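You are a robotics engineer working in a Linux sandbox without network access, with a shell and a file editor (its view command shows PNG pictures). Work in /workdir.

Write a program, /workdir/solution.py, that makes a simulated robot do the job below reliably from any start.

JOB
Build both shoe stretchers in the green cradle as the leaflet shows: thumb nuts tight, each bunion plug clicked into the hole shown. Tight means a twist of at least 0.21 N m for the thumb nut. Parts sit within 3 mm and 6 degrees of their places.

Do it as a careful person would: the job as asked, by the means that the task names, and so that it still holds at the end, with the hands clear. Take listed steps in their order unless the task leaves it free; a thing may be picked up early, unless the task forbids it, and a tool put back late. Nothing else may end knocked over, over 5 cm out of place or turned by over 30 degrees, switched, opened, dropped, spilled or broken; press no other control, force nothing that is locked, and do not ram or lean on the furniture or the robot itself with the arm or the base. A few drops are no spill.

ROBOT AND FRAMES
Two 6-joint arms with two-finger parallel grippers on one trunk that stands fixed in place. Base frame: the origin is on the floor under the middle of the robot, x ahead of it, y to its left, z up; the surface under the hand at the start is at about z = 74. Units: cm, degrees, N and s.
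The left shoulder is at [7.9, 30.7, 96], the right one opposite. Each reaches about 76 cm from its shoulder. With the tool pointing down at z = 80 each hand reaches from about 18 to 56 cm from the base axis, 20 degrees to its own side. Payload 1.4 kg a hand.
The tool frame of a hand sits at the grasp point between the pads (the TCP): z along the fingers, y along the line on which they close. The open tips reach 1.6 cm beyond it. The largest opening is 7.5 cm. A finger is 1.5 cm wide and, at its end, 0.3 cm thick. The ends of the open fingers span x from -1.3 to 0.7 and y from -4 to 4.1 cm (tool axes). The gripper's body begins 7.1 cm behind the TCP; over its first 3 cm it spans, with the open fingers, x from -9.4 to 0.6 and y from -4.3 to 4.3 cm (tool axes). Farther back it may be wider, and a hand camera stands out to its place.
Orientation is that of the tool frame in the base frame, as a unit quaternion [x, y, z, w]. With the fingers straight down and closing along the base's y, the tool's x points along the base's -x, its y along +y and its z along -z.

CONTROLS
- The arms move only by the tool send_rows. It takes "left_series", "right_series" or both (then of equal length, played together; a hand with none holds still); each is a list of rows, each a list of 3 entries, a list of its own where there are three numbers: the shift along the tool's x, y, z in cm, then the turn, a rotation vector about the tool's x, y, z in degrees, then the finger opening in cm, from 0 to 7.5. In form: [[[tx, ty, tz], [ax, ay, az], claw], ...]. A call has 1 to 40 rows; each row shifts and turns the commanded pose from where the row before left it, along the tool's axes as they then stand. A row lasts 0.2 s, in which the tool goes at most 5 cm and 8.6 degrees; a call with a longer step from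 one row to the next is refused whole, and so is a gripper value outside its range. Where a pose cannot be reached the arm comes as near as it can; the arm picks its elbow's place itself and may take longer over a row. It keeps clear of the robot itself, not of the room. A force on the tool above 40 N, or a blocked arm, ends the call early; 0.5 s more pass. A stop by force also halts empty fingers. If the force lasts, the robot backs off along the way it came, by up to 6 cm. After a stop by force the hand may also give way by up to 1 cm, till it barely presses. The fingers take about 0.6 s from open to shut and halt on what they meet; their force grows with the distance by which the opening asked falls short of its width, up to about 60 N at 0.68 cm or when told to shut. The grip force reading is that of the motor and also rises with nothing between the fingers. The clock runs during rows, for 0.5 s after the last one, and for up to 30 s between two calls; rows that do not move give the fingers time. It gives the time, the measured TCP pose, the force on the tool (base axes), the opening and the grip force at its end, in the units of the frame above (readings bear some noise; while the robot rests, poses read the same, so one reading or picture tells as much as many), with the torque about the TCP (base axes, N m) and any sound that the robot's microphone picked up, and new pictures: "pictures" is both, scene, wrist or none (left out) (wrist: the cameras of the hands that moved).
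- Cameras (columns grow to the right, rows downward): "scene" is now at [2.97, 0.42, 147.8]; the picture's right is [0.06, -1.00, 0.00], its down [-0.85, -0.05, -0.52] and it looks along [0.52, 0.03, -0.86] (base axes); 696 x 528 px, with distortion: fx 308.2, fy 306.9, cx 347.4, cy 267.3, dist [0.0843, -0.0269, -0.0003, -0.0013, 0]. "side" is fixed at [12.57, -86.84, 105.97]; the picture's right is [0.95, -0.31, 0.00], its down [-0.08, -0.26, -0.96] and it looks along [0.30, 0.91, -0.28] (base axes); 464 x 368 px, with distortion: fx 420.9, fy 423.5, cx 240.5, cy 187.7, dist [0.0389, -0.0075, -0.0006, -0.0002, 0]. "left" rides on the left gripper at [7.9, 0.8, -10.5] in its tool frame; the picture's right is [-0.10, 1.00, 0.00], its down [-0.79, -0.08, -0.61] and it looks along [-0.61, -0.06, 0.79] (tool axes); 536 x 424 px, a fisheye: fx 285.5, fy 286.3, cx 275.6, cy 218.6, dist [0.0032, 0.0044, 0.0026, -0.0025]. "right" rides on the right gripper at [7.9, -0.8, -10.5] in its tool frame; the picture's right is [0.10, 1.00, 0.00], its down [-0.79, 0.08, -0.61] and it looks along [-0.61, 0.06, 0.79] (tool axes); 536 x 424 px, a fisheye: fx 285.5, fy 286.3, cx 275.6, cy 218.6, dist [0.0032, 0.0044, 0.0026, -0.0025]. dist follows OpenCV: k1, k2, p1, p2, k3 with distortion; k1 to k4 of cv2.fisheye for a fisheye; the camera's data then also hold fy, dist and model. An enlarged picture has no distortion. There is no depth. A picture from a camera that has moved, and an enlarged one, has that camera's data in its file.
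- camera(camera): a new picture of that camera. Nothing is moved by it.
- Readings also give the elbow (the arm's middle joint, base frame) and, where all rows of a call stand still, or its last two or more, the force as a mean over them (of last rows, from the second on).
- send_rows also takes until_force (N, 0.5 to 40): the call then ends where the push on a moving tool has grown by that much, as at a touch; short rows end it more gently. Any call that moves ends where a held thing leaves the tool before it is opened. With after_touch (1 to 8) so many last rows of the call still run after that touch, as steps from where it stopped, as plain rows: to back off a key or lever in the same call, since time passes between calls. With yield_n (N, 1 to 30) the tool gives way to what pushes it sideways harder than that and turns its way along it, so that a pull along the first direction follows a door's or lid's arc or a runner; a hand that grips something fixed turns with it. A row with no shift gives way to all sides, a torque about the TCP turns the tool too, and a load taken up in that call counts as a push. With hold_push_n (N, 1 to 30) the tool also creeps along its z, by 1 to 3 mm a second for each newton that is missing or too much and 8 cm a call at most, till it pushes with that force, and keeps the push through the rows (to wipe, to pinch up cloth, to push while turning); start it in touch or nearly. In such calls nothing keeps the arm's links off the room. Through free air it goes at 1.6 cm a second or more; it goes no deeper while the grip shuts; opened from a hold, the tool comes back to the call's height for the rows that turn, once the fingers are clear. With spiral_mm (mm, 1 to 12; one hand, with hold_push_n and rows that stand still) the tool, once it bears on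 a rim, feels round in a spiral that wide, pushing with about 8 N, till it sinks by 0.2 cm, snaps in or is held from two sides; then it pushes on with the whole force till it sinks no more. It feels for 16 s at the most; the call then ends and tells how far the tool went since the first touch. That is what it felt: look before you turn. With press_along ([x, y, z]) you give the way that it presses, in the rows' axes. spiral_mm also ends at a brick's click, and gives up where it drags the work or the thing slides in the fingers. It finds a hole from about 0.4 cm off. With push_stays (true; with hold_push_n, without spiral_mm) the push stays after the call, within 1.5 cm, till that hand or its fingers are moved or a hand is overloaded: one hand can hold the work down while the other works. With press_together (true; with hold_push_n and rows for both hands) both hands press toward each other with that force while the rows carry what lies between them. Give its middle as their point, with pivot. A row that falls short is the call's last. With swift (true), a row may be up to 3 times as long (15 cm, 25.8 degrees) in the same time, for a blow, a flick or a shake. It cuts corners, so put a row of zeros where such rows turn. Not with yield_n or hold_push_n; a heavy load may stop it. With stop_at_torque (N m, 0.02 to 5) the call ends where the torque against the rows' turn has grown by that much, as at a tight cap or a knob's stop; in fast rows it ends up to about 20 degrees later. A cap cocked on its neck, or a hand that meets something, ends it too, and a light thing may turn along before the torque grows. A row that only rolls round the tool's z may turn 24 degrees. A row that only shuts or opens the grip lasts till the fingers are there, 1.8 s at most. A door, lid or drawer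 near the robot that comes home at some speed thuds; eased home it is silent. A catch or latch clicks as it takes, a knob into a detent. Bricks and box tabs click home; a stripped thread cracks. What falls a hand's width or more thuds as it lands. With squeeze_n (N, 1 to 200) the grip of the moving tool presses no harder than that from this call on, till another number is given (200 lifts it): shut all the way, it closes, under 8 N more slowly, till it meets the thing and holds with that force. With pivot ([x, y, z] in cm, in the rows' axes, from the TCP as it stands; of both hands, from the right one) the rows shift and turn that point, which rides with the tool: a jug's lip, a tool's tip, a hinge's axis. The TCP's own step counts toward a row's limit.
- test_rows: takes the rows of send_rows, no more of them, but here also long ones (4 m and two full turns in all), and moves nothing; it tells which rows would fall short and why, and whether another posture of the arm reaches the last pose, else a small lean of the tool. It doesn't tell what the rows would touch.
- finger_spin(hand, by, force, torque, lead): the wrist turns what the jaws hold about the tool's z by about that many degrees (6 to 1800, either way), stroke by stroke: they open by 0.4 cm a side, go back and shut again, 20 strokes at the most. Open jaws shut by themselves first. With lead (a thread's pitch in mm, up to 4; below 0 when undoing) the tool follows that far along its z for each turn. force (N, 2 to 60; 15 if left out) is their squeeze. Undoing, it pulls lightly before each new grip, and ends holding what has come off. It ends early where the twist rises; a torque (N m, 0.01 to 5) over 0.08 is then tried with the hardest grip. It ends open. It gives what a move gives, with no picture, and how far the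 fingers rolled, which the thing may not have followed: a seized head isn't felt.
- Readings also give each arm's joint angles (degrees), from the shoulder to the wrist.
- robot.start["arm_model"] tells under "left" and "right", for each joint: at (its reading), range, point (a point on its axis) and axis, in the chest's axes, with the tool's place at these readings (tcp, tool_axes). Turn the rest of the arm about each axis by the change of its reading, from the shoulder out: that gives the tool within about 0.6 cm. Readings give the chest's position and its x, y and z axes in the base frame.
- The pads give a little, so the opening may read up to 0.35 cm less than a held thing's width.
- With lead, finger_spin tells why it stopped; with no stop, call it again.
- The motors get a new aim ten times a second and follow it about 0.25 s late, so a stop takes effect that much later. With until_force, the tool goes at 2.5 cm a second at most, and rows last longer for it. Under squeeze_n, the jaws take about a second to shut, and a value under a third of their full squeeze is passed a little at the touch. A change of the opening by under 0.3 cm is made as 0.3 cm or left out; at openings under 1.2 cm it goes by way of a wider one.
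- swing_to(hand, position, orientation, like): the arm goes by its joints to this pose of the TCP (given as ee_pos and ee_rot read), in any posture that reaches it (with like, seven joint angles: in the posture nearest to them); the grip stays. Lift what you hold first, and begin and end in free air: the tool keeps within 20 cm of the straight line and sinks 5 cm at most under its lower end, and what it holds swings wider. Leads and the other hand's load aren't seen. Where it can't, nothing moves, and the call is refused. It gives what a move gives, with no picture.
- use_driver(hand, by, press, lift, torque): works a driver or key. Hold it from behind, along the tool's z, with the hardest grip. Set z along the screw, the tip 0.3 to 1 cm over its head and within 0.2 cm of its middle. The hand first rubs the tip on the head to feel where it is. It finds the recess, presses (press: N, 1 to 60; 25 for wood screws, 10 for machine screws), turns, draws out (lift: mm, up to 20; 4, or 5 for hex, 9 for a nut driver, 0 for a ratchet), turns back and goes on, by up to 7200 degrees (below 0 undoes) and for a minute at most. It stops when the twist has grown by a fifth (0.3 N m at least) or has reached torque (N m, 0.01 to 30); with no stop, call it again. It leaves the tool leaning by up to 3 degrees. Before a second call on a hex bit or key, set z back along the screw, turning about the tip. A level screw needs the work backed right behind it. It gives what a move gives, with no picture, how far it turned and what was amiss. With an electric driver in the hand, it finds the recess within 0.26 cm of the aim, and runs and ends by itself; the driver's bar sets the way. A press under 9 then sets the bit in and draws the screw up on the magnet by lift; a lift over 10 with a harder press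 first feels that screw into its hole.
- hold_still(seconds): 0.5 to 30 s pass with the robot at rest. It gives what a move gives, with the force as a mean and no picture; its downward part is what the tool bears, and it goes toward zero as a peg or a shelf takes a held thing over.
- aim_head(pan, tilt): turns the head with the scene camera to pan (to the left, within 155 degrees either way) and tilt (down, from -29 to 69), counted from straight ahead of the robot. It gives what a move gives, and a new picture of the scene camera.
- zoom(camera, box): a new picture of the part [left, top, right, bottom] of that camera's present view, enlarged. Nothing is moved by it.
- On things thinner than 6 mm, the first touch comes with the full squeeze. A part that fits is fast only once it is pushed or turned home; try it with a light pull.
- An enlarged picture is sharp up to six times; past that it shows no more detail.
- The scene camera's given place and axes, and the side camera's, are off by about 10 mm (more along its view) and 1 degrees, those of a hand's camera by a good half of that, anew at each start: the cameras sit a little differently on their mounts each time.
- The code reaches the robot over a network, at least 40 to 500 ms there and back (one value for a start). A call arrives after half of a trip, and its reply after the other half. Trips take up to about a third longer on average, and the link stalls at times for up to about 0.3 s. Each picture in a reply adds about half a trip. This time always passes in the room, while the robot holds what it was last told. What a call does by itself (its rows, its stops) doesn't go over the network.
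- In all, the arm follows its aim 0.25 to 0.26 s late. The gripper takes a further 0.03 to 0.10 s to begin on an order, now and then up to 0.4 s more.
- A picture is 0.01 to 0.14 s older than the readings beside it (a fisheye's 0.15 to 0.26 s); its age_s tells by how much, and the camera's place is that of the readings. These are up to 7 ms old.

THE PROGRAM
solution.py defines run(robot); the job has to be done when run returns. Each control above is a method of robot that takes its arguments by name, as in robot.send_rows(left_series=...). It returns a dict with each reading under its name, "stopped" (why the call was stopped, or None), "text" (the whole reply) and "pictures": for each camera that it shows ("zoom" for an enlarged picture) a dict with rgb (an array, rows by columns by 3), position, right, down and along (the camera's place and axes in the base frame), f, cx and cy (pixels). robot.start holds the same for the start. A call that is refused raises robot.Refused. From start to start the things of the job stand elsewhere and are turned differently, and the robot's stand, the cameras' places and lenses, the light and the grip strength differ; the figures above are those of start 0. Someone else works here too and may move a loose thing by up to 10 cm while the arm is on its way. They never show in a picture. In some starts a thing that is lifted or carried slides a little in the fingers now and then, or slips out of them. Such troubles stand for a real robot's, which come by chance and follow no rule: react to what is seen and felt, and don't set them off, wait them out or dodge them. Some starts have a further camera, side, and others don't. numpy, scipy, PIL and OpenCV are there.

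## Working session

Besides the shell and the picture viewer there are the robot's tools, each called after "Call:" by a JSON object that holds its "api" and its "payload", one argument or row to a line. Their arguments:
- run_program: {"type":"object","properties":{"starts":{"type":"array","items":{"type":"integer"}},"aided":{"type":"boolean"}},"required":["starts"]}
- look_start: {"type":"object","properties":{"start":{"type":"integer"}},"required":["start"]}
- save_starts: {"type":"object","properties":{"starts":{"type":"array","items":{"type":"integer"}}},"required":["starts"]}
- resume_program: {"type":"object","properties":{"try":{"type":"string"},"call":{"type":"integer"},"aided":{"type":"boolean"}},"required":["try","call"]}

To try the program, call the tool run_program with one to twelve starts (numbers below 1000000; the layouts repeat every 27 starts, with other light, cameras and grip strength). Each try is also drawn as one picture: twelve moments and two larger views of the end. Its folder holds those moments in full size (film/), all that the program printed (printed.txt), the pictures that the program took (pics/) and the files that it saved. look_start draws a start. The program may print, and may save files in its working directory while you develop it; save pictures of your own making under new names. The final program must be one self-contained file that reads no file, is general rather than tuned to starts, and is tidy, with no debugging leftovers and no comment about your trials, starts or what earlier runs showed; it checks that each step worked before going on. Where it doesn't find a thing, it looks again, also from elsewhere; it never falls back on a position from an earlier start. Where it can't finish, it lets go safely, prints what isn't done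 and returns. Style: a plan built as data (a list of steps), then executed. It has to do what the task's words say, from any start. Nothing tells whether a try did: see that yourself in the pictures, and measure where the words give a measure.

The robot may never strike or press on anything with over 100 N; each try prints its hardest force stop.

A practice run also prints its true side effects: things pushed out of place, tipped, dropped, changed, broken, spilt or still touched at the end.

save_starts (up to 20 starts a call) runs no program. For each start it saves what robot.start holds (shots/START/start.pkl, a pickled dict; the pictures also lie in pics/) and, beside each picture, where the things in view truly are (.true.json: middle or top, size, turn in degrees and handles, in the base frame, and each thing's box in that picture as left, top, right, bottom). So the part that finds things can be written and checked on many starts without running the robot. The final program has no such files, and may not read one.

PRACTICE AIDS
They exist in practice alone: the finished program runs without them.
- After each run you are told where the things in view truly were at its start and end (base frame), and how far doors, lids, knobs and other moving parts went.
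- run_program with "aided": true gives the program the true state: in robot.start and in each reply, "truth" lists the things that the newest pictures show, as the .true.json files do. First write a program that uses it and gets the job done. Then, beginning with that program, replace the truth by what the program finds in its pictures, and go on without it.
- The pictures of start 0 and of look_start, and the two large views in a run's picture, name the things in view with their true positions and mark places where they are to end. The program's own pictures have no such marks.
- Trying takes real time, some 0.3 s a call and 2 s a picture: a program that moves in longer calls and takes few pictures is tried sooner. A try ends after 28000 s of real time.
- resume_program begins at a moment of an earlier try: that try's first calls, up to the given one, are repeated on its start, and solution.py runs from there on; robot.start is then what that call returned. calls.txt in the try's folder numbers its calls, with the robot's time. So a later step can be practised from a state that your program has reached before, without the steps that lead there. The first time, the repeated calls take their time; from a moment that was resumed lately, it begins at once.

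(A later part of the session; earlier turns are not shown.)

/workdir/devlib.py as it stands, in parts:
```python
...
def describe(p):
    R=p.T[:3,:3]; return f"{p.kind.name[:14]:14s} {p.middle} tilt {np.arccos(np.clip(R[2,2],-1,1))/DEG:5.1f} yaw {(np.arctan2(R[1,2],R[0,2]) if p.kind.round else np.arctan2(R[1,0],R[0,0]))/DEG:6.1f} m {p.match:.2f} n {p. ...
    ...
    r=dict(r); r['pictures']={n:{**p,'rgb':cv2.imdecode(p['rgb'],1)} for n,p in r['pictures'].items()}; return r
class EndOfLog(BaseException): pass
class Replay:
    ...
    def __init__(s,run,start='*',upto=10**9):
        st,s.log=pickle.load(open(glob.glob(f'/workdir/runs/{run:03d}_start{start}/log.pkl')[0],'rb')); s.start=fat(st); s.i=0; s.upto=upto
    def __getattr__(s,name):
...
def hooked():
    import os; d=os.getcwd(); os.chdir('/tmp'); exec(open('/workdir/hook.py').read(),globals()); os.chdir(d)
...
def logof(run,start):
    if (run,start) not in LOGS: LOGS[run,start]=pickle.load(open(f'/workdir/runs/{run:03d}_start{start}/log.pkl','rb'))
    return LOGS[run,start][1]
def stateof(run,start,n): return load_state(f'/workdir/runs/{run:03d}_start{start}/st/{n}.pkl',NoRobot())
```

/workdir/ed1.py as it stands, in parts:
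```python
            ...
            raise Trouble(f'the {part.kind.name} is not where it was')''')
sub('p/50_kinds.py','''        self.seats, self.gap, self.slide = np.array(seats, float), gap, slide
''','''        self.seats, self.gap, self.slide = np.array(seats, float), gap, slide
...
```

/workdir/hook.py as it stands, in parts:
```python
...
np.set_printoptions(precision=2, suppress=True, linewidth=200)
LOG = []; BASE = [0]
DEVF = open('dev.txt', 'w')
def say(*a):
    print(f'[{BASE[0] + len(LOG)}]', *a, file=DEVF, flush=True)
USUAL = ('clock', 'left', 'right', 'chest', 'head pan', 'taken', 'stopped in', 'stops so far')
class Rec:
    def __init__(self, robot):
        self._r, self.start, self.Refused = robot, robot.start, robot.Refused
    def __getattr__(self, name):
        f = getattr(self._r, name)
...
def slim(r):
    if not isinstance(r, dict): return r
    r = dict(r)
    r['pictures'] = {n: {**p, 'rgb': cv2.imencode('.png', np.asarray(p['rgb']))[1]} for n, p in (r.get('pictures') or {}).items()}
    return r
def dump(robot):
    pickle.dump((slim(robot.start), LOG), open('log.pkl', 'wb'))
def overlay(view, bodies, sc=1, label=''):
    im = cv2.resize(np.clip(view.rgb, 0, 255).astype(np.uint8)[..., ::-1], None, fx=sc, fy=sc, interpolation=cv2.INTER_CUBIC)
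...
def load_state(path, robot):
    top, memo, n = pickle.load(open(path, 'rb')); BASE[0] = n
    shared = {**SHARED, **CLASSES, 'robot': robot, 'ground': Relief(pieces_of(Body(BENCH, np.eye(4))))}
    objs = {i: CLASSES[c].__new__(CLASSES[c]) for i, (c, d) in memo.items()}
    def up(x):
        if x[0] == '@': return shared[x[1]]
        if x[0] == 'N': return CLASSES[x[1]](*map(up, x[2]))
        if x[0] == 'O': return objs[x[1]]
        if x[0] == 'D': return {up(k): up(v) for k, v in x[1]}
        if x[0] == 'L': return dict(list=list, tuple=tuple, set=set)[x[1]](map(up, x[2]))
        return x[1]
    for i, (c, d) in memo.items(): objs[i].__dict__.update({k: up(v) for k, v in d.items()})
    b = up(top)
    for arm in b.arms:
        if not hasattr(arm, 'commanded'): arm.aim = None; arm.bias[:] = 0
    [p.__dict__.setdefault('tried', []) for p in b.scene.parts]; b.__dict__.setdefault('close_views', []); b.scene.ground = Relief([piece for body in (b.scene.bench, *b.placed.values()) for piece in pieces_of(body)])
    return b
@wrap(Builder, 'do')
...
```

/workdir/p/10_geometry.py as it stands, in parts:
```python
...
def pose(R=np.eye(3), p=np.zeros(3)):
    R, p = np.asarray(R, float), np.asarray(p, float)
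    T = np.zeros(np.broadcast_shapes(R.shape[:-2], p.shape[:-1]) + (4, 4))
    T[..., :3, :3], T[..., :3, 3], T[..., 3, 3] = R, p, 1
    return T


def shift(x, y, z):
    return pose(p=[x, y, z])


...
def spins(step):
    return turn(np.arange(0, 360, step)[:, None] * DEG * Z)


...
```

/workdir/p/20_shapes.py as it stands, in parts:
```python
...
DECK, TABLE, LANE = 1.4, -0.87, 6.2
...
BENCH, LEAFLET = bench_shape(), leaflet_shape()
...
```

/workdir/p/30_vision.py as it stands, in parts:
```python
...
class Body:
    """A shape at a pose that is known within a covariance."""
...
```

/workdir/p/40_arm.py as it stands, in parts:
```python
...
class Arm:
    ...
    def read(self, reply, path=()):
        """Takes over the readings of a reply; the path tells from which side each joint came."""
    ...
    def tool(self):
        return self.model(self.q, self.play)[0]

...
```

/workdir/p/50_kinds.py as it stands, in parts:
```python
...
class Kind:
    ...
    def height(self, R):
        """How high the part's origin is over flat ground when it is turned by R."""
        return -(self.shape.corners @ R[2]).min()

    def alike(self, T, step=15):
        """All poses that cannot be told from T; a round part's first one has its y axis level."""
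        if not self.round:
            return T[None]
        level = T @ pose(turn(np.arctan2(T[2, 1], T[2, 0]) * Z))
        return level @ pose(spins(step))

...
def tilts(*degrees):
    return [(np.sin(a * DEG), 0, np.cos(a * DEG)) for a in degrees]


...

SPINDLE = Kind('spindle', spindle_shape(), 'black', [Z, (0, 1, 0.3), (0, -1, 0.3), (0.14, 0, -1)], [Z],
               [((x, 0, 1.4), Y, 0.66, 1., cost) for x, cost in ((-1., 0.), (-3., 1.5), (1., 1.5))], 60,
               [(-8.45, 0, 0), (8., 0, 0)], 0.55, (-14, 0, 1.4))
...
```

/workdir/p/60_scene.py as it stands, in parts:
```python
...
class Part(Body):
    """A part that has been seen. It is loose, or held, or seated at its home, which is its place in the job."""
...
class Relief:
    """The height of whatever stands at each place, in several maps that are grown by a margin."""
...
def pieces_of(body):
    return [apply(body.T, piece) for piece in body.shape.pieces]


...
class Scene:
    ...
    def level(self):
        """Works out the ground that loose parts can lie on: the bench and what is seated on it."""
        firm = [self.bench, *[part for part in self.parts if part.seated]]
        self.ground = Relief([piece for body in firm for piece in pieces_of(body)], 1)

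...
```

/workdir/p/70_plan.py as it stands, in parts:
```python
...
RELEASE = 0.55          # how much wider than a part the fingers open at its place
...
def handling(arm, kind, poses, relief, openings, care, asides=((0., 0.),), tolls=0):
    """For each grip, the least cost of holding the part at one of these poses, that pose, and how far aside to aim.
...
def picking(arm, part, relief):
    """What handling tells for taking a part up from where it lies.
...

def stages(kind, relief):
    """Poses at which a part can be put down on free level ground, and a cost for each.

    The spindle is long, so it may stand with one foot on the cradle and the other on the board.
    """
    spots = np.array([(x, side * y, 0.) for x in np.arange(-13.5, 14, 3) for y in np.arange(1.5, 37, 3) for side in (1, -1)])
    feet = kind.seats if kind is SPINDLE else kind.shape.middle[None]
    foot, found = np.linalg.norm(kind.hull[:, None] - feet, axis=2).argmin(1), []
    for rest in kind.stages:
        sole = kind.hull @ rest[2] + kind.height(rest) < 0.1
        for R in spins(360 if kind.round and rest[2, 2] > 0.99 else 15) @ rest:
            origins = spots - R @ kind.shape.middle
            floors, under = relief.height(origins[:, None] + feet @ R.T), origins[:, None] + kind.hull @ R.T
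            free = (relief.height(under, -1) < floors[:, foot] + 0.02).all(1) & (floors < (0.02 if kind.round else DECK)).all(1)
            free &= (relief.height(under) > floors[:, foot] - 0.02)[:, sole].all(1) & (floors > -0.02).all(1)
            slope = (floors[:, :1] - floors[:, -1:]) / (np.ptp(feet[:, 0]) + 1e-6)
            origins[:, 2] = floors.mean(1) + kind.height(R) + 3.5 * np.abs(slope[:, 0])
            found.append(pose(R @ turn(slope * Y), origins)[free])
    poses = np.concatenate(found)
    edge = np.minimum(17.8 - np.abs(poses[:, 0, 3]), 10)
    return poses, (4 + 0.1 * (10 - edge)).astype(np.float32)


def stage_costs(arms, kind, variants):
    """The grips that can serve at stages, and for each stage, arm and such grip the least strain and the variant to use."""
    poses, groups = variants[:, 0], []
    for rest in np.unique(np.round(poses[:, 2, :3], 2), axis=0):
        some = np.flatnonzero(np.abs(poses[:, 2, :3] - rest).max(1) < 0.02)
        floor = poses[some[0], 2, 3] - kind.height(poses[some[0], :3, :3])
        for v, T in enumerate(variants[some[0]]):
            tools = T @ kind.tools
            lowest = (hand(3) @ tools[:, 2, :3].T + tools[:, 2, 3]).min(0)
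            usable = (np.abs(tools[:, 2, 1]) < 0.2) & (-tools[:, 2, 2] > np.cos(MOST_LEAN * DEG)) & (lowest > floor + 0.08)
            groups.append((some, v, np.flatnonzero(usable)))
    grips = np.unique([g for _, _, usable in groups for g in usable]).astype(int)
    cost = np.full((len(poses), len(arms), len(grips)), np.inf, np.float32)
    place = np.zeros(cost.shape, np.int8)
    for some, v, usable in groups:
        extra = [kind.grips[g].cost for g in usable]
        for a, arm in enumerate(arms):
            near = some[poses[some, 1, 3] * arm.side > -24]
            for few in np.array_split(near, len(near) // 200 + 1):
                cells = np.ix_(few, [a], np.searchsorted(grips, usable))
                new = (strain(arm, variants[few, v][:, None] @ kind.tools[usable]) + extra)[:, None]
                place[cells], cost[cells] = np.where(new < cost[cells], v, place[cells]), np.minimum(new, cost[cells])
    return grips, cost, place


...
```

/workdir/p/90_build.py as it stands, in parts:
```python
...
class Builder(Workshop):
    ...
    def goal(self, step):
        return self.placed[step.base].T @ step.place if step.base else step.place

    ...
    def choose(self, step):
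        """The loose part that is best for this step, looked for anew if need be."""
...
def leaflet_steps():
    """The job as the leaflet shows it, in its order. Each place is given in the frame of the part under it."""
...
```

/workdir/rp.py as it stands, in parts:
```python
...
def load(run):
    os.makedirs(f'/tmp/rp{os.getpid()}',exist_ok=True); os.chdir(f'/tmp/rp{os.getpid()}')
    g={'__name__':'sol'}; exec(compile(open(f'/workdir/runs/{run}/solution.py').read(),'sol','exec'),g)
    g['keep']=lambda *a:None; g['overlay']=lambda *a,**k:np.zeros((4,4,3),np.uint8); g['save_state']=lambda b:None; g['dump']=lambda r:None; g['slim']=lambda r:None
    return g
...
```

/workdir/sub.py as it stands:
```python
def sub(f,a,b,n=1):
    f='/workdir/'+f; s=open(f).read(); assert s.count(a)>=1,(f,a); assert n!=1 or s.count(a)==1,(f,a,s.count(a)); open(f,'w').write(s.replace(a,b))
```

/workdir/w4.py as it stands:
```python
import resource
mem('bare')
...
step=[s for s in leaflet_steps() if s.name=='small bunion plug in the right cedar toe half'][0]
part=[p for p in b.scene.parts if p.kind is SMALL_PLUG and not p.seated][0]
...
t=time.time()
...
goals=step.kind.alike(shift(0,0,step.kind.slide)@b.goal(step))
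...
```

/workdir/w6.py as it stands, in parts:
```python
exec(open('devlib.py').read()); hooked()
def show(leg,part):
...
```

```bash
cd /workdir && cat p/90_build.py
```

```text
# ---------------------------------------------------------------------------------- building

Step = namedtuple('Step', 'name kind base place fixing')
SNUG, TIGHT = 0.13, 0.3             # N m
PUSHES = (10, 16, 22, 26)           # N
GENTLE = 4                          # N: a first squeeze that does not flick a round part away


class Builder(Workshop):
    """Carries out steps, each of which brings one part to its place and fixes it there."""

    def __init__(self, robot, steps):
        super().__init__(robot, Counter(step.kind for step in steps))
        self.steps, self.placed, self.done = steps, {}, set()

    def goal(self, step):
        return self.placed[step.base].T @ step.place if step.base else step.place

    def offsets(self, step, part):
        """How far the part's seats are from their places: the most sideways and the most upward."""
        miss = apply(part.T, part.kind.seats) - apply(self.goal(step), part.kind.seats)
        return np.hypot(miss[:, 0], miss[:, 1]).max(), miss[:, 2].max()

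    def choose(self, step):
        """The loose part that is best for this step, looked for anew if need be."""
        def loose():
            return [part for part in self.scene.parts if part.kind is step.kind and not part.seated]

        def price(part):
            effort = min(picking(arm, part, self.scene.relief(part))[0].min() for arm in self.arms)
            distance = np.linalg.norm(part.middle - self.goal(step)[:3, 3])
            return 0 if self.offsets(step, part)[0] < 0.5 else effort + 0.2 * distance

        if sum(part.kind is step.kind for part in self.scene.parts) < self.wanted[step.kind]:
            self.search(step.kind)
        if not loose():
            raise Trouble(f'found no {step.kind.name}')
        return min(loose(), key=price) if len(loose()) > 1 else loose()[0]

    def pick(self, part, leg):
        """Takes a part up, after looking at it from right above."""
        arm, kind, grip = leg.arm, part.kind, part.kind.grips[leg.grip]
        tool = inverse(kind.nearest(part.T, leg.start)) @ leg.start @ grip.tool @ shift(0, leg.aside, 0)

        def over(height):
            return shift(0, 0, height) @ kind.nearest(part.T, leg.start) @ tool

        part.tried.append((self.arms.index(arm), leg.grip))
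        self.travel(arm, over(HOVER), grip.opening)
        for height in (2.2, 0):
            part.cov = part.cov + doubt(0.1, 0.02, 0.4, 1.5)
            view = self.look(arm)
            self.confirm(part)
            gone = self.scene.forget([view]) if height else []
            if gone:
                self.scene.find(self.wanted, [view])
                crowding = self.scene.relief(part).crowding(over(0.3)[None], grip.opening, arm.side)
                if np.isinf(crowding) or part in gone or not all(other.kind.round for other in gone):
                    raise Trouble('a part has been moved')
            arm.move(over(height), step=0.8, free=height > 0)
        leeways = [0.25, 0.25, 0.3, 0.4, 0.5] if not kind.round else [0.15, 0.15, 0.2, 0.3, 0.4] if grip.width > 1 else [0.12] * 14
        for within in leeways:
            self.look(arm)
            if np.linalg.norm(between(arm.tool(), over(0))[:3]) < within:
                break
            arm.move(over(0), free=False)
        else:
            raise Trouble(f'the hand does not get to the {kind.name}')
        if kind.round:
            arm.grip(0, GENTLE, 8)
        arm.grip(0, kind.squeeze, 6)
        part.take_up(arm.tool(), grip)
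        arm.held = part
        if not grip.width - 0.45 < arm.width < grip.width + 0.3:
            self.let_go(arm)
            raise Trouble(f'the fingers missed the {kind.name}')
        self.lift(arm)
        self.look(arm)

    def let_go(self, arm, opening=None):
        """Opens the fingers, lifts the hand and looks at how the part has come to rest."""
        part, arm.held = arm.held, None
        part.T, part.cov = arm.tool() @ part.in_hand, doubt(0.2, 0.3, 3, 3)
        arm.grip(opening or part.grip.opening, wait=3)
        self.lift(arm)
        return self.look(arm)

    def put_down(self, arm, goal):
        """Sets the held part down on free ground."""
        part = arm.held
        self.travel(arm, shift(0, 0, 2.5) @ goal @ inverse(part.in_hand))
        self.look(arm)
        arm.move(shift(0, 0, -0.15) @ goal @ inverse(part.in_hand), step=0.5, free=False)
        view = self.let_go(arm)
        part.tried = []
        self.confirm(part)
        self.scene.lay(part, [view])

    def insert(self, step, arm, planned):
        """Lowers the held part onto its seats, trying afresh until they engage."""
        part, kind, aims, landings = arm.held, step.kind, [np.zeros(2)], []

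        def over(height, aim=(0, 0)):
            return shift(*aim, height) @ kind.nearest(self.goal(step), planned) @ inverse(part.in_hand)

        def engaged():
            self.look(arm)
            landings.append((apply(part.T, kind.seats) - apply(self.goal(step), kind.seats))[0, :2])
            aside, up = self.offsets(step, part)
            return up < kind.gap - 0.25 and aside < 0.4

        self.travel(arm, over(kind.gap + 2))
        for _ in range(12):
            self.look(arm)
            arm.move(over(kind.gap + 0.7, aims[-1]), step=0.4)
            for _ in range(2):
                self.look(arm)
                seats = apply(part.in_hand, kind.seats)
                arm.settle(over(kind.gap, aims[-1]), seats, 0.45)
            height = (apply(arm.tool(), seats) - apply(self.goal(step), kind.seats))[:, 2].mean()
            arm.sink(height - kind.gap + 1.1, seats.mean(0))
            if engaged():
                break
            self.lift(arm, 1.6)
            aims.append(next_aim(aims, landings, arm.tool()[:3, :3] @ (FINGERTIPS - arm.camera[:3, 3])))
        else:
            raise Trouble(f'the {kind.name} does not go in')
        if not step.fixing and kind.gap > 1:
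            relief = self.scene.relief(part)
            lowest = [up for up in (0, 0.3) if relief.crowding(over(up)[None], part.grip.width + RELEASE, arm.side) < 5]
            arm.move(over(min(lowest, default=kind.slide), landings[-1]), step=0.5, free=False)
        else:
            arm.push(4, seats.mean(0))

    def bring(self, step):
        """Brings a part to its place, by way of free ground if it must change hands or be turned over."""
        for _ in range(6):
            part = self.choose(step)
            if part.kind.round:
                self.examine(part)
            if self.in_place(step, part):
                return self.accept(step, part)
            self.done.discard(step.name)
            goals = step.kind.alike(shift(0, 0, step.kind.slide) @ self.goal(step))
            leg = plan(self.arms, part, goals, self.scene.relief(part))
            self.pick(part, leg)
            if leg.final:
                break
            self.put_down(leg.arm, leg.goal)
        else:
            raise Trouble(f'the {step.kind.name} does not come to lie right')
        arm, snaps = leg.arm, leg.arm.snaps
        self.insert(step, arm, leg.goal)
        if step.fixing == 'press':
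            for force in PUSHES[:3]:
                if arm.snaps > snaps or arm.push(force, apply(part.in_hand, part.kind.seats[0])):
                    break
            if arm.snaps > snaps:
                self.done.add(step.name)
        self.let_go(arm, part.grip.width + RELEASE)
        self.confirm(part)
        self.accept(step, part)

    def in_place(self, step, part):
        aside, up = self.offsets(step, part)
        if step.fixing == 'press' and step.name in self.done:
            return aside < 0.55 and up < 0.45
        loose = 0 if step.name in self.done or not step.fixing else part.kind.slide + 0.15
        return aside < 0.3 and up < 0.3 + loose and part.T[2, 2] > np.cos((12 if part.kind.round else 5) * DEG)

    def accept(self, step, part):
        """Books a part as seated if the last picture shows it so."""
        if not self.in_place(step, part):
            raise Trouble(f'the {part.kind.name} has not come to its place')
        height = part.T[2, 3] if step.fixing == 'screw' else self.goal(step)[2, 3]
        part.T = pose(pointing(part.T[:3, 2]) @ part.T[:3, :3], (*part.T[:2, 3], height))
        part.home = self.placed[step.base].home @ step.place if step.base else step.place
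        part.cov, self.placed[step.name] = SEATED, part
        self.scene.level()
        if not step.fixing:
            self.done.add(step.name)

    def stroke(self, arm, tools, squeeze, feel=0, idle=0.):
        """Grips a nut and turns it through these tool poses, so many of them one by one to feel it.

        The pads slip before the thread can strip. Returns the most twist that was felt beyond the idle reading.
        """
        start, twist = shift(0, 0, 0.15) @ tools[0], -idle
        for _ in range(2):
            if np.linalg.norm(between(arm.tool(), start)[:3]) > 0.15:
                arm.move(start, step=0.6, free=False)
        arm.grip(0, squeeze, 5)
        if abs(arm.width - 2.7) > 0.35:
            raise Trouble('the fingers missed the thumb nut')
        for piece in np.split(tools[1:], range(1, feel + 1)):
            if len(piece) and twist < (TIGHT if len(piece) == 1 else SNUG):
                arm.follow([arm.joints(T) for T in piece], free=False)
                twist = max(twist, arm.reply[arm.name + '_wrist_torque'][2] - idle)
        arm.grip(4.2, wait=2)
        return twist

    def screw(self, step):
        """Runs a nut down its stud stroke by stroke, till it has twice held more than the twist asked for."""
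        nut = self.placed[step.name]

        def ring(up, rotations):
            return pose(rotations, nut.T[:3, 3] + up * Z - rotations @ (0.15, 0, 1.15))

        def swing(to):
            here = np.argmin(np.linalg.norm(turns - arm.tool()[:3, :3], axis=(1, 2)))
            arm.follow([arm.joints(T) for T in ring(0.45, turns[here::to])], free=False)

        relief, options = self.scene.relief(nut), []
        for arm in self.arms:
            for lean in (0, 12, 24):
                R = spins(6)[::-1] @ turn(-lean * DEG * Y) @ DOWN
                R = R[longest_run(arm, ring(0, R), relief)]
                options.append((min(len(R), 34) - 0.5 * lean + (arm not in self.parked), arm, R))
        _, arm, turns = max(options, key=lambda option: option[0])
        if len(turns) < 7:
            raise Trouble('neither hand can turn the thumb nut')
        self.travel(arm, ring(2.5, turns[0]), 4.2)
        squeeze, idle, twist, held = 40, [0.1], 0, 0
        for _ in range(10 + 600 // len(turns)):
            nut.cov = doubt(0.03, 0.3, 0, 1)
            self.look(arm)
            up, snug = self.offsets(step, nut)[1], twist > SNUG
            twist = self.stroke(arm, ring(-0.05, turns), squeeze, 6 * (snug or up < 0.12), np.median(idle))
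            held = held + 1 if twist > TIGHT else held * (twist > SNUG)
            if held == 2 and up < 0.25:
                self.lift(arm)
                self.done.add(step.name)
                return
            if held == 2:
                swing(1)
                held, twist = 0, self.stroke(arm, ring(0.05, turns[::-1]), 60)
            elif snug and SNUG < twist <= TIGHT:
                squeeze = min(squeeze + 10, 60)
            elif up > 0.2:
                idle.append(twist + np.median(idle))
            swing(-1)
        raise Trouble('the thumb nut does not come tight')

    def press(self, step):
        """Presses a plug with the shut fingertips, harder and harder till it snaps home."""
        plug = self.placed[step.name]
        leans = np.arange(-30, 65, 5)
        R = (spins(10)[:, None] @ turn(leans[:, None] * DEG * -Y) @ DOWN).reshape(-1, 3, 3)
        tips = FINGERTIPS + 0.55 * np.clip(-R[:, 2, :1] / 0.2, -1, 1) * X
        tools = pose(R, apply(plug.T, 1.45 * Z) - (R @ tips[..., None])[..., 0])
        relief, pressed = self.scene.relief(plug), shift(0, 0, -0.3) @ tools
        costs = np.array([strain(arm, tools) + relief.crowding(pressed, 0, arm.side) + 4 * (1 + R[:, 2, 2]) for arm in self.arms])
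        if not np.isfinite(costs).any():
            raise Trouble(f'neither hand can press the {step.kind.name}')
        a, k = np.unravel_index(np.argmin(costs), costs.shape)
        arm, tip, snaps = self.arms[a], tips[k], self.arms[a].snaps

        def over(height):
            return pose(R[k], apply(plug.T, (1.45 + height) * Z) + aim - R[k] @ tip)

        def slide():
            return apply(arm.tool(), tip) - apply(over(0), tip)

        def pressing():
            return arm.snaps == snaps and np.linalg.norm(slide()) < 0.5

        def look_at_plug():
            self.look(arm)
            if plug.shown and plug.match < 0.8 * GOOD_MATCH:
                del self.placed[step.name]
                self.scene.parts.remove(plug)
                self.scene.level()
                raise Trouble(f'the {step.kind.name} is not in its hole')

        aim = -0.15 * unit((plug.T[:3, 3] - arm.chain.points[0]) * (1, 1, 0))     # a push tends to creep away from the shoulder
        self.travel(arm, over(2.5), 0)
        for _ in range(4):
            look_at_plug()
            arm.move(over(0.7), step=0.5)
            self.look(arm)
            arm.settle(over(0), tip[None], 0.45)
            arm.sink(slide()[2] + 0.5, tip)
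            for force in PUSHES:
                if pressing() and arm.push(force, tip):
                    break
            if pressing():
                arm.bear(PUSHES[-1])
            aim = aim - 0.22 * unit(slide() * (1, 1, 0))
            self.lift(arm, 3)
            if arm.snaps > snaps:
                return self.done.add(step.name)
        look_at_plug()
        raise Trouble(f'the {step.kind.name} has not snapped in')

    def recover(self):
        """After a mishap: puts back what is still held, takes the hands away and looks at the bench afresh."""
        for arm in self.arms:
            if arm in self.parked:
                continue
            arm.reset()
            part = arm.held
            if part:
                arm.grip(0, part.kind.squeeze, 4)
                if abs(arm.width - part.grip.width) > 0.5:
                    self.scene.parts.remove(part)
                    arm.held = None
            if not arm.held and arm.width > 0.3:
                arm.grip(arm.width + RELEASE * (arm.claw == 0), wait=3)
            self.lift(arm)
            if arm.held:
                self.put_down(arm, part.origin)
        if self.scene:
            views = self.head_views()
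            self.scene.forget(views)
            self.scene.find(self.wanted, views + self.close_views)

    def attempt(self, name, action, tries=8):
        """Does a thing, and starts on it anew after each mishap. Tells whether it was done in the end."""
        for tried in range(tries):
            try:
                if tried:
                    self.recover()
                action()
                return True
            except (Trouble, self.robot.Refused, ValueError, IndexError) as trouble:
                self.report(name, trouble)
        return False

    def report(self, name, trouble):
        print(f'{name}: {trouble}')

    def do(self, step):
        """Carries out what is left to do of one step."""
        if step.name not in self.placed:
            self.bring(step)
        if step.name not in self.done:
            getattr(self, step.fixing)(step)

    def inspect(self):
        """Looks the work over from several sides, and strikes out the steps whose part no view shows in place."""
        views, doubtful = [], list(self.steps)
        for x, y in ((0, 0), (8, 6), (8, -6), (-8, 0)):
            arm = self.view_of((x, y, 4), 24, 35, views) if doubtful else None
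            if arm:
                for part in self.placed.values():
                    part.cov = part.cov + doubt(0.08, 0.05, 0.3, 0.5)
                views.append(self.look(arm))
                doubtful = [step for step in doubtful for part in [self.placed[step.name]]
                            if part.match < 0.8 * GOOD_MATCH or not self.in_place(step, part)]
        self.done -= {step.name for step in doubtful}

    def withdraw(self):
        """Takes both hands, empty, away from the work."""
        if any(arm.held for arm in self.arms):
            self.recover()
        for arm in self.arms:
            self.park(arm)


def leaflet_steps():
    """The job as the leaflet shows it, in its order. Each place is given in the frame of the part under it."""
    lanes = {'beech': LANE, 'cedar': -LANE}
    steps = [Step(f'{wood} spindle', SPINDLE, None, shift(0, y, DECK), None) for wood, y in lanes.items()]
    steps += [Step(kind.name, kind, f'{wood} spindle', shift(8.64, 2.6 * side, 0.6), None) for (wood, side), kind in TOES.items()]
    steps += [Step(kind.name, kind, f'{wood} spindle', shift(-9.4, 0, 2.2), None) for wood, kind in HEELS.items()]
    steps += [Step(f'{wood} thumb nut', NUT, f'{wood} spindle', shift(-9.4, 0, 5.9), 'screw') for wood in lanes]
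    for kind, wood, side, hole in ((SMALL_PLUG, 'beech', 1, 4), (SMALL_PLUG, 'cedar', 1, 4), (SMALL_PLUG, 'beech', -1, 0),
                                   (SMALL_PLUG, 'cedar', -1, 0), (LARGE_PLUG, 'beech', 1, 2), (LARGE_PLUG, 'cedar', -1, 2),
                                   (LARGE_PLUG, 'cedar', 1, 0)):
        toe, (x, z) = TOES[wood, side].name, TOE_HOLES[hole]
        steps.append(Step(f'{kind.name} in the {toe}', kind, toe, shift(x, -HOLE_LINE * side, z), 'press'))
    return steps


def run(robot):
    steps = leaflet_steps()
    builder = Builder(robot, steps)
    if builder.attempt('survey', builder.survey, 3):
        for step in steps:
            if not builder.attempt(step.name, partial(builder.do, step)) and step.name not in builder.placed:
                break
        else:
            builder.attempt('inspection', builder.inspect, 2)
    builder.attempt('withdrawal', builder.withdraw, 3)
    missing = [step.name for step in steps if step.name not in builder.done]
    print('Not done: ' + '; '.join(missing) if missing else 'Both shoe stretchers are built.')
```

```bash
cd /workdir && cat sub.py && cat > ed2.py <<'EOF'
from sub import sub
sub('hook.py', "LOG = []; BASE = [0]\n", '''BASE = [0]
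class Disk:
    def __init__(s): s.n, s.f = 0, None
    def __len__(s): return s.n
    def append(s, x, count=1):
        s.f = s.f or open('log.pkl', 'wb'); pickle.dump(x, s.f); s.f.flush(); s.n += count
LOG = Disk()
''')
sub('hook.py', "        self._r, self.start, self.Refused = robot, robot.start, robot.Refused\n", "        self._r, self.start, self.Refused = robot, robot.start, robot.Refused; LOG.append(slim(robot.start), 0)\n")
sub('hook.py', "    pickle.dump((slim(robot.start), LOG), open('log.pkl', 'wb'))\n", "    import resource; u = resource.getrusage(resource.RUSAGE_SELF); say('===== peak MB', u.ru_maxrss // 1024, 'cpu', round(u.ru_utime + u.ru_stime))\n")
sub('hook.py', "'ground': Relief(pieces_of(Body(BENCH, np.eye(4))))}", "'ground': None}")
sub('hook.py', "b.scene.ground = Relief([piece for body in (b.scene.bench, *b.placed.values()) for piece in pieces_of(body)])\n", '''b.scene.__dict__.setdefault('mistakes', [])
    for p in b.scene.parts: p.__dict__.pop('seated', None); p.__dict__.setdefault('home', None)
    for s in leaflet_steps():
        if s.name in b.placed: b.placed[s.name].home = b.placed[s.base].home @ s.place if s.base else s.place
    b.scene.level()
''')
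sub('devlib.py', "class EndOfLog", '''def readlog(path):
    f=open(path,'rb'); first=pickle.load(f)
    if isinstance(first,tuple): return first
    out=[]
    while True:
        try: out.append(pickle.load(f))
        except Exception: return first,out
class EndOfLog''')
sub('devlib.py', "st,s.log=pickle.load(open(glob.glob(f'/workdir/runs/{run:03d}_start{start}/log.pkl')[0],'rb'))", "st,s.log=readlog(glob.glob(f'/workdir/runs/{run:03d}_start{start}/log.pkl')[0])")
sub('devlib.py', "LOGS[run,start]=pickle.load(open(f'/workdir/runs/{run:03d}_start{start}/log.pkl','rb'))", "LOGS[run,start]=readlog(f'/workdir/runs/{run:03d}_start{start}/log.pkl')")
EOF
PYTHONPATH=. python3 ed2.py; for f in w3 w4 w6 u4; do echo "## $f"; cat $f.py; done; free -m; df -h /workdir | tail -1
```

```text
def sub(f,a,b,n=1):
    f='/workdir/'+f; s=open(f).read(); assert s.count(a)>=1,(f,a); assert n!=1 or s.count(a)==1,(f,a,s.count(a)); open(f,'w').write(s.replace(a,b))
## w3
exec(open('devlib.py').read()); hooked()
b=stateof(43,1,403); L=logof(43,1)
print([(i+1,L[i][0]) for i in range(394,404)])
views=[View(fat(L[i][2])['pictures']['zoom']) for i in (401,402)]
for v in views: v.T=b.head.T
sc=b.scene; sc.parts=[p for p in sc.parts if p.kind is not HEELS['beech']]
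kind=HEELS['beech']
import builtins
for v in views:
    for p in sc.candidates(kind,v,views,False): print(describe(p))
true=Part(kind,pose(turn(-71*DEG*Z),[-13.1,35.4,0]),doubt(.3,.1,1,3)); align(views,[true],sc.bodies()); print('true',describe(true))
m=coloured(views[0],'beech')
a=overlay(views[0],[true,*sc.bodies()],1); c=a.copy(); c[m]=c[m]//2+(0,100,0)
tile([a,c],2)
## w4
import resource
mem('bare')
exec(open('devlib.py').read()); hooked(); mem('loaded')
b=stateof(43,3,800); mem('state')
print({k.name:len(k.grips) for k in KINDS.values()}, len(HAND))
step=[s for s in leaflet_steps() if s.name=='small bunion plug in the right cedar toe half'][0]
part=[p for p in b.scene.parts if p.kind is SMALL_PLUG and not p.seated][0]
r=b.scene.relief(part); mem('relief')
t=time.time()
for arm in b.arms: picking(arm,part,r); mem('picking')
goals=step.kind.alike(shift(0,0,step.kind.slide)@b.goal(step))
leg=plan(b.arms,part,goals,r); mem('plan'); print(time.time()-t)
## w6
exec(open('devlib.py').read()); hooked()
def show(leg,part):
    g=part.kind.grips[leg.grip]; lean=lambda T: round(np.arccos(np.clip(-(T@g.tool)[2,2],-1,1))/DEG)
    q=Part(part.kind,leg.goal,None); print(leg.arm.name,'final' if leg.final else 'STAGE',describe(q),'price',round(float(leg.price),1),'lean',lean(leg.start),lean(leg.goal),'mid',g.middle)
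def chain(b,step,part):
    for _ in range(4):
        t=time.time(); goals=step.kind.alike(shift(0,0,step.kind.slide)@b.goal(step))
        leg=plan(b.arms,part,goals,b.scene.relief(part)); print('  %.1fs'%(time.time()-t),end=' '); show(leg,part)
        if leg.final: break
        part.T=leg.goal; part.tried=[]
if __name__=='__main__':
    S={s.name:s for s in leaflet_steps()}
    b=stateof(43,10,82); step=S['cedar spindle']; part=b.choose(step); print(describe(part)); chain(b,step,part)
    b=stateof(43,14,209); step=S['right beech toe half']; part=b.choose(step); print(describe(part)); T=part.T; chain(b,step,part)
    for rest in step.kind.rests[1:4]:
        for yaw in (0,70,140,210,280):
            R=turn(yaw*DEG*Z)@rest; part.T=pose(R,np.array([4,22,0])-R@part.shape.middle); part.T[2,3]=step.kind.height(R); part.tried=[]; print(describe(part))
            try: chain(b,step,part)
            except Trouble as e: print('   ',e)
## u4
from devlib import *
def check(sc,s):
    T,o=truth(s); T=[t for t in T if 'plug' in t['name'] or 'nut' in t['name']]; bad=[]
    for p in sc.parts:
        if p.kind.round:
            d=min([np.linalg.norm(np.array(t['centre'])-o-p.middle) for t in T if t['name']==p.kind.name])
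            if d>0.55: bad.append(f'{describe(p)} d{d:.1f}')
    miss=[(t['name'],np.array(t['centre'])-o) for t in T if not any(p.kind.name==t['name'] and np.linalg.norm(np.array(t['centre'])-o-p.middle)<0.55 for p in sc.parts)]
    print(len(sc.parts),'parts; odd:',*bad,'\n   missed',miss)
for a in sys.argv[1:]:
    run,s=map(int,a.split(':')); R=Replay(run,s)
    if (run,s)==(39,14): del R.log[:6]
    b=Builder(R,leaflet_steps()); b.feel_fingertips=lambda arm:None; t=time.time()
    try: b.survey()
    except EndOfLog as e: print('EOL',e); continue
    print(a,round(time.time()-t),'s',end=' '); check(b.scene,s)
               total        used        free      shared  buff/cache   available
Mem:            3984         361        3316          13         546        3623
Swap:              0           0           0
/dev/vda        252G  9.2G   72G  12% /
```

```bash
cd /workdir && (python3 w4.py > /tmp/w4.txt 2>&1 &) ; python3 w3.py 2>&1 | tail -20; python3 w6.py 2>&1 | tail -70; cat /tmp/w4.txt
```

```text
[(395, 'send_rows'), (396, 'send_rows'), (397, 'swing_to'), (398, 'send_rows'), (399, 'send_rows'), (400, 'swing_to'), (401, 'send_rows'), (402, 'zoom'), (403, 'zoom'), (404, 'swing_to')]
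beech heel blo [-13.02  35.49   1.38] tilt   1.3 yaw  -71.3 m 0.74 n 116
true beech heel blo [-13.02  35.46   1.4 ] tilt   0.5 yaw  -71.4 m 0.73 n 135
spindle        [ -0.74 -18.3    3.2 ] tilt   0.1 yaw -178.6 m 0.60 n 196
Traceback (most recent call last):
  File "/workdir/w6.py", line 13, in <module>
    b=stateof(43,10,82); step=S['cedar spindle']; part=b.choose(step); print(describe(part)); chain(b,step,part)
                                                                                              ~~~~~^^^^^^^^^^^^^
  File "/workdir/w6.py", line 8, in chain
    leg=plan(b.arms,part,goals,b.scene.relief(part)); print('  %.1fs'%(time.time()-t),end=' '); show(leg,part)
  File "/workdir/p/70_plan.py", line 151, in plan
    raise Trouble(f'found no way to bring the {kind.name} to its place')
Trouble: found no way to bring the spindle to its place
```

```bash
cd /workdir && cat /tmp/w4.txt; cat > w7.py <<'EOF'
exec(open('devlib.py').read()); hooked()
S={s.name:s for s in leaflet_steps()}
b=stateof(43,10,82); step=S['cedar spindle']; part=b.choose(step); kind=part.kind
for p in b.scene.parts: print(describe(p))
relief=b.scene.relief(part); goals=kind.alike(b.goal(step))
poses,tolls=stages(kind,relief); print(len(poses))
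for T in poses: print(describe(Part(kind,T,None)))
widths, openings = np.array([(g.width, g.opening) for g in kind.grips]).T
for arm in b.arms:
    f=picking(arm,part,relief)[0]; l=handling(arm,kind,goals,relief,widths+RELEASE,1.)[0]
    print(arm.name,np.isfinite(f).sum(),np.isfinite(l).sum(),f.min(),l.min(),(f+l).min())
m=relief.maps[0]; im=cv2.applyColorMap(np.clip((m+1)*35,0,255).astype(np.uint8),cv2.COLORMAP_JET)[350:1000,400:1450][::-1,::-1]
cv2.imwrite('viz/m.png',im)
EOF
python3 w7.py
```

```text
bare 10 MB peak; 11 now
loaded 100 MB peak; 101 now
state 114 MB peak; 114 now
{'spindle': 537, 'left beech toe half': 1083, 'right beech toe half': 1083, 'left cedar toe half': 1083, 'right cedar toe half': 1083, 'beech heel block': 864, 'cedar heel block': 864, 'thumb nut': 864, 'small bunion plug': 1241, 'large bunion plug': 1218} 330
relief 174 MB peak; 174 now
picking 201 MB peak; 176 now
picking 201 MB peak; 174 now
plan 256 MB peak; 215 now
4.989770412445068
spindle        [-1.56  6.23  4.6 ] tilt   0.0 yaw    0.2 m 0.56 n 351
right beech to [ 7.64 26.63  1.79] tilt   0.2 yaw   -0.2 m 0.59 n 146
left beech toe [ 7.62 34.33  1.79] tilt   0.2 yaw    0.1 m 0.72 n 52
beech heel blo [-12.22  30.3    1.36] tilt   1.5 yaw  129.0 m 0.00 n 0
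right cedar to [  7.64 -34.34   1.8 ] tilt   0.1 yaw   -0.1 m 0.64 n 39
left cedar toe [  7.68 -26.75   1.81] tilt   0.1 yaw   -0.0 m 0.45 n 73
cedar heel blo [ -7.4  -28.94   1.4 ] tilt   0.0 yaw   -0.1 m 0.00 n 0
spindle        [ -0.74 -18.3    3.2 ] tilt   0.1 yaw -178.6 m 0.60 n 196
small bunion p [13.49 38.69  0.8 ] tilt  90.0 yaw  179.6 m 0.00 n 0
small bunion p [10.48 43.2   0.81] tilt  52.2 yaw -127.1 m 0.00 n 0
thumb nut      [-0.37 43.43  0.9 ] tilt   0.1 yaw  126.6 m 0.00 n 0
large bunion p [-17.58  41.75   0.97] tilt  39.0 yaw -121.1 m 0.00 n 0
small bunion p [-15.26 -34.06   0.8 ] tilt  90.0 yaw -149.2 m 0.00 n 0
small bunion p [ 18.27 -43.42   0.3 ] tilt  52.0 yaw  152.0 m 0.51 n 6
thumb nut      [-14.92 -40.43   0.9 ] tilt   0.1 yaw   62.0 m 0.00 n 0
large bunion p [-10.73 -34.49   0.97] tilt  38.9 yaw  126.9 m 0.00 n 0
large bunion p [ -4.38 -45.19   0.23] tilt   0.1 yaw   68.0 m 0.00 n 0
38
spindle        [-7.5 16.5  3.2] tilt   0.0 yaw    0.0 m 0.00 n 0
spindle        [ -7.5 -16.5   3.2] tilt   0.0 yaw    0.0 m 0.00 n 0
spindle        [-7.5 19.5  3.2] tilt   0.0 yaw    0.0 m 0.00 n 0
spindle        [ -7.5 -19.5   3.2] tilt   0.0 yaw    0.0 m 0.00 n 0
spindle        [-4.5 16.5  3.2] tilt   0.0 yaw    0.0 m 0.00 n 0
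spindle        [ -4.5 -16.5   3.2] tilt   0.0 yaw    0.0 m 0.00 n 0
spindle        [-4.5 19.5  3.2] tilt   0.0 yaw    0.0 m 0.00 n 0
spindle        [ -4.5 -19.5   3.2] tilt   0.0 yaw    0.0 m 0.00 n 0
spindle        [-1.5 16.5  3.2] tilt   0.0 yaw    0.0 m 0.00 n 0
spindle        [ -1.5 -16.5   3.2] tilt   0.0 yaw    0.0 m 0.00 n 0
spindle        [-1.5 19.5  3.2] tilt   0.0 yaw    0.0 m 0.00 n 0
spindle        [ -1.5 -19.5   3.2] tilt   0.0 yaw    0.0 m 0.00 n 0
spindle        [ 1.5 16.5  3.2] tilt   0.0 yaw    0.0 m 0.00 n 0
spindle        [  1.5 -16.5   3.2] tilt   0.0 yaw    0.0 m 0.00 n 0
spindle        [ 1.5 19.5  3.2] tilt   0.0 yaw    0.0 m 0.00 n 0
spindle        [  1.5 -19.5   3.2] tilt   0.0 yaw    0.0 m 0.00 n 0
spindle        [ -7.5 -22.5   3.2] tilt   0.0 yaw   15.0 m 0.00 n 0
spindle        [-1.5 19.5  3.2] tilt   0.0 yaw  165.0 m 0.00 n 0
spindle        [ 1.5 19.5  3.2] tilt   0.0 yaw  165.0 m 0.00 n 0
spindle        [ 4.5 19.5  3.2] tilt   0.0 yaw  165.0 m 0.00 n 0
spindle        [-1.5 16.5  3.2] tilt   0.0 yaw  180.0 m 0.00 n 0
spindle        [ -1.5 -16.5   3.2] tilt   0.0 yaw  180.0 m 0.00 n 0
spindle        [-1.5 19.5  3.2] tilt   0.0 yaw  180.0 m 0.00 n 0
spindle        [ -1.5 -19.5   3.2] tilt   0.0 yaw  180.0 m 0.00 n 0
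spindle        [ 1.5 16.5  3.2] tilt   0.0 yaw  180.0 m 0.00 n 0
spindle        [  1.5 -16.5   3.2] tilt   0.0 yaw  180.0 m 0.00 n 0
spindle        [ 1.5 19.5  3.2] tilt   0.0 yaw  180.0 m 0.00 n 0
spindle        [  1.5 -19.5   3.2] tilt   0.0 yaw  180.0 m 0.00 n 0
spindle        [ 4.5 16.5  3.2] tilt   0.0 yaw  180.0 m 0.00 n 0
spindle        [  4.5 -16.5   3.2] tilt   0.0 yaw  180.0 m 0.00 n 0
spindle        [ 4.5 19.5  3.2] tilt   0.0 yaw  180.0 m 0.00 n 0
spindle        [  4.5 -19.5   3.2] tilt   0.0 yaw  180.0 m 0.00 n 0
spindle        [ 7.5 16.5  3.2] tilt   0.0 yaw  180.0 m 0.00 n 0
spindle        [  7.5 -16.5   3.2] tilt   0.0 yaw  180.0 m 0.00 n 0
spindle        [ 7.5 19.5  3.2] tilt   0.0 yaw  180.0 m 0.00 n 0
spindle        [  7.5 -19.5   3.2] tilt   0.0 yaw  180.0 m 0.00 n 0
spindle        [ -1.5 -19.5   3.2] tilt   0.0 yaw -165.0 m 0.00 n 0
spindle        [-7.5 22.5  3.2] tilt   0.0 yaw  -15.0 m 0.00 n 0
left 9 35 7.717589190961526 1.4872486701849217 inf
right 68 47 0.09576352893697872 0.5999902316355886 inf
```

View /workdir/viz/m.png

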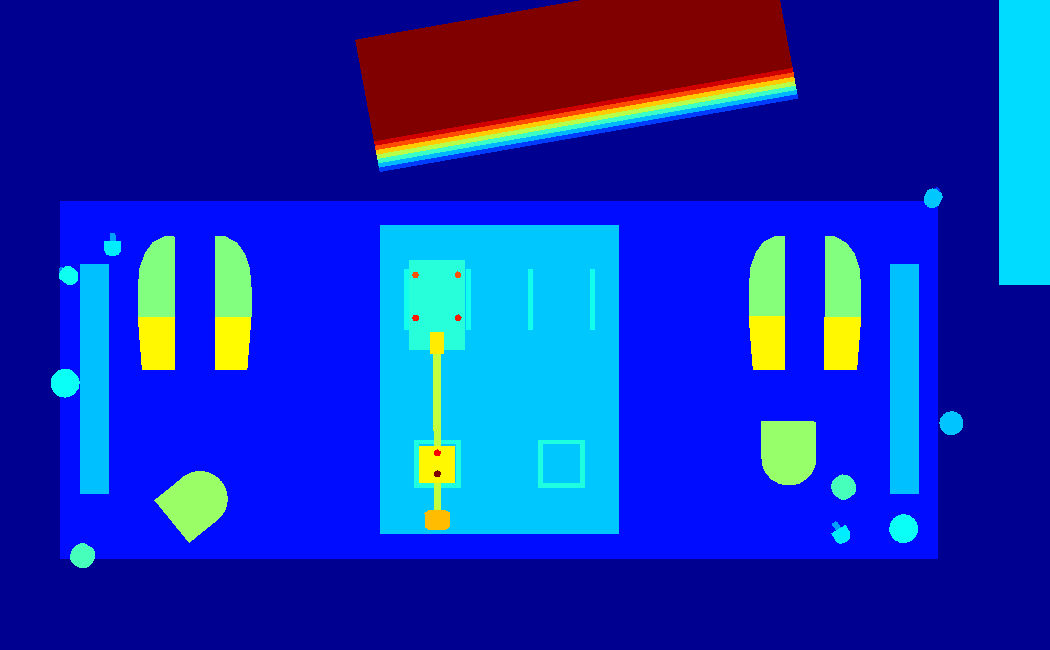

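```bash
cd /workdir && cat > ed3.py <<'EOF'
from sub import sub
s=open('p/70_plan.py').read()
a=s.index('def stages('); b=s.index('def stage_costs')
new='''def stages(kind, relief):
    """Poses at which a part can be put down on free ground, and a cost for each.

    The spindle is long and stands on its two ends, so it may slope from the cradle down to the board.
    """
    step, front = (1.5, kind.hull[:, 0] > 0) if kind is SPINDLE else (3, np.zeros(len(kind.hull), bool))
    spots = np.array([(x, side * y, 0.) for x in np.arange(-13.5, 14, step) for y in np.arange(1.5, 37, step) for side in (1, -1)])
    found = []
    for rest in kind.stages:
        heights = kind.hull @ rest[2]
        sole = heights < np.where(front, heights[front].min(initial=9), heights[~front].min()) + 0.1
        for R in spins(360 if kind.round and rest[2, 2] > 0.99 else 15) @ rest:
            origins = spots - R @ kind.shape.middle
            points = origins[:, None] + kind.hull @ R.T
            origins[:, 2] = (relief.height(points, -2 if kind is SPINDLE else -1) - heights).max(1)
            floors = relief.height(points[:, sole])
            firm = (floors > -0.02) & (floors < (0.02 if kind.round else DECK)) & (origins[:, 2:] + heights[sole] < floors + 0.2)
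            found.append(pose(R, origins[firm.all(1)]))
    poses = np.concatenate(found)
    edge = np.minimum(17.8 - np.abs(poses[:, 0, 3]), 10)
    return poses, (4 + 0.1 * (10 - edge)).astype(np.float32)


'''
open('p/70_plan.py','w').write(s[:a]+new+s[b:])
sub('p/50_kinds.py',"(0.14, 0, -1)], [Z],","(0.14, 0, -1)], tilts(0, -4.2, 5),")
EOF
PYTHONPATH=. python3 ed3.py; sed -i 's/^for T in poses: print.*/print(Counter((round(np.arctan2(T[1,0],T[0,0])\/DEG),round(np.arcsin(T[2,0])\/DEG)) for T in poses))/' w7.py; python3 w7.py | tail -4;  python3 w6.py 2>&1 | tail -70
```

```text
299
Counter({(180, 0): 72, (0, 0): 65, (-15, 0): 25, (15, 0): 24, (165, 0): 24, (-165, 0): 23, (-105, -4): 7, (90, 5): 7, (-135, -4): 6, (-120, -4): 5, (-75, -4): 5, (60, 5): 5, (105, 5): 5, (-90, -4): 4, (-45, -4): 4, (75, 5): 4, (120, 5): 4, (135, 5): 4, (30, 0): 3, (45, 5): 3})
left 9 35 7.717589190961526 1.4872486701849217 inf
right 68 47 0.09576352893697872 0.5999902316355886 inf
spindle        [ -0.74 -18.3    3.2 ] tilt   0.1 yaw -178.6 m 0.60 n 196
  0.7s right STAGE spindle        [ -1.5  -15.     4.19] tilt   5.0 yaw   90.0 m 0.00 n 0 price 7.9 lean 10 5 mid [-1.   0.   1.4]
  0.0s right final spindle        [-1.52 -6.2   4.6 ] tilt   0.0 yaw    0.0 m 0.00 n 0 price 1.2 lean 30 25 mid [-1.   0.   1.4]
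right beech to [10.49 17.11  1.63] tilt  91.1 yaw   -9.2 m 0.70 n 105
Traceback (most recent call last):
  File "/workdir/w6.py", line 14, in <module>
    b=stateof(43,14,209); step=S['right beech toe half']; part=b.choose(step); print(describe(part)); T=part.T; chain(b,step,part)
                                                                                                                ~~~~~^^^^^^^^^^^^^
  File "/workdir/w6.py", line 8, in chain
    leg=plan(b.arms,part,goals,b.scene.relief(part)); print('  %.1fs'%(time.time()-t),end=' '); show(leg,part)
  File "/workdir/p/70_plan.py", line 151, in plan
    raise Trouble(f'found no way to bring the {kind.name} to its place')
Trouble: found no way to bring the right beech toe half to its place
```

```bash
cd /workdir && cat > w7.py <<'EOF'
exec(open('devlib.py').read()); hooked()
S={s.name:s for s in leaflet_steps()}
b=stateof(43,14,209); step=S['right beech toe half']; part=b.choose(step); kind=part.kind
for p in b.scene.parts: print(describe(p))
print(part.T)
relief=b.scene.relief(part); goals=kind.alike(shift(0,0,kind.slide)@b.goal(step))
poses,tolls=stages(kind,relief); print(len(poses))
print(Counter(tuple(np.round(T[2,:3])) for T in poses))
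widths, openings = np.array([(g.width, g.opening) for g in kind.grips]).T
variants = np.array([kind.alike(T, 180) for T in poses])
grips,cost,place=stage_costs(b.arms,kind,variants)
up=poses[:,2,0]>0.9
for a,arm in enumerate(b.arms):
    f=picking(arm,part,relief)[0]; l=handling(arm,kind,goals,relief,widths+RELEASE,1.)[0]
    print(arm.name,np.isfinite(f).sum(),np.isfinite(l).sum(),f.min(),l.min(),(f+l).min())
    for g in np.flatnonzero(np.isfinite(f)):
        G=kind.grips[g]; k=np.flatnonzero(grips==g)
        if G.cost<2.1: print('  ',g,G.tool[:3,1],G.tool[:3,2],round(f[g],1), (cost[up,a,k[0]].min(),cost[~up,a,k[0]].min()) if len(k) else None)
    both=np.isfinite(cost[up,a].min(0))&np.isfinite(cost[~up,a].min(0)); print('both',both.sum())
EOF
python3 w7.py
```

```text
spindle        [-1.51  6.15  4.6 ] tilt   0.0 yaw    0.0 m 0.00 n 0
left beech toe [8.6  8.77 3.8 ] tilt   0.0 yaw   -0.1 m 0.00 n 0
beech heel blo [-10.71  26.96   1.41] tilt   1.7 yaw  123.4 m 0.00 n 0
left cedar toe [  7.64 -26.59   1.8 ] tilt   0.2 yaw   -0.0 m 0.00 n 0
right cedar to [  7.64 -34.32   1.79] tilt   0.0 yaw    0.1 m 0.00 n 0
cedar heel blo [ -3.57 -26.04   1.39] tilt   0.1 yaw  -83.5 m 0.00 n 0
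spindle        [-1.57 -6.22  4.6 ] tilt   0.0 yaw   -0.2 m 0.00 n 0
small bunion p [10.5  43.54  0.79] tilt  90.0 yaw   87.4 m 0.67 n 32
small bunion p [-4.5  30.18  0.79] tilt  90.8 yaw  -77.4 m 0.00 n 0
thumb nut      [-17.78  41.93   0.9 ] tilt   0.0 yaw   -7.9 m 0.00 n 0
large bunion p [-19.28  17.5    0.23] tilt   0.0 yaw   51.8 m 0.00 n 0
small bunion p [ 25.51 -27.4   -0.07] tilt  90.1 yaw -135.1 m 0.00 n 0
small bunion p [-10.02 -31.32   0.8 ] tilt  90.0 yaw   68.6 m 0.00 n 0
thumb nut      [-15.36 -32.     0.9 ] tilt   0.1 yaw  -74.3 m 0.00 n 0
large bunion p [ -6.64 -37.92   1.38] tilt  38.9 yaw   30.7 m 0.00 n 0
large bunion p [-16.98 -42.75   0.97] tilt  38.9 yaw   28.8 m 0.00 n 0
right beech to [10.49 17.11  1.63] tilt  91.1 yaw   -9.2 m 0.70 n 105
[[ 0.99 -0.01  0.16 10.2 ]
 [-0.16 -0.02  0.99 15.34]
 [-0.01 -1.   -0.02  1.68]
 [ 0.    0.    0.    1.  ]]
2506
Counter({(np.float64(1.0), np.float64(0.0), np.float64(0.0)): 1878, (np.float64(0.0), np.float64(0.0), np.float64(1.0)): 628})
left 19 54 2.781937021547164 1.3735085932238882 inf
   816 [0. 0. 1.] [0.77 0.64 0.  ] 13.0 None
   818 [0. 0. 1.] [0.71 0.71 0.  ] 12.6 None
   820 [0. 0. 1.] [0.64 0.77 0.  ] 12.2 None
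   822 [0. 0. 1.] [0.57 0.82 0.  ] 11.9 None
   824 [0. 0. 1.] [0.5  0.87 0.  ] 11.6 None
   826 [0. 0. 1.] [0.42 0.91 0.  ] 5.6 None
   828 [0. 0. 1.] [0.34 0.94 0.  ] 5.4 None
   830 [0. 0. 1.] [0.26 0.97 0.  ] 5.8 None
   832 [0. 0. 1.] [0.17 0.98 0.  ] 12.0 None
both 52
right 0 0 inf inf inf
both 52
```

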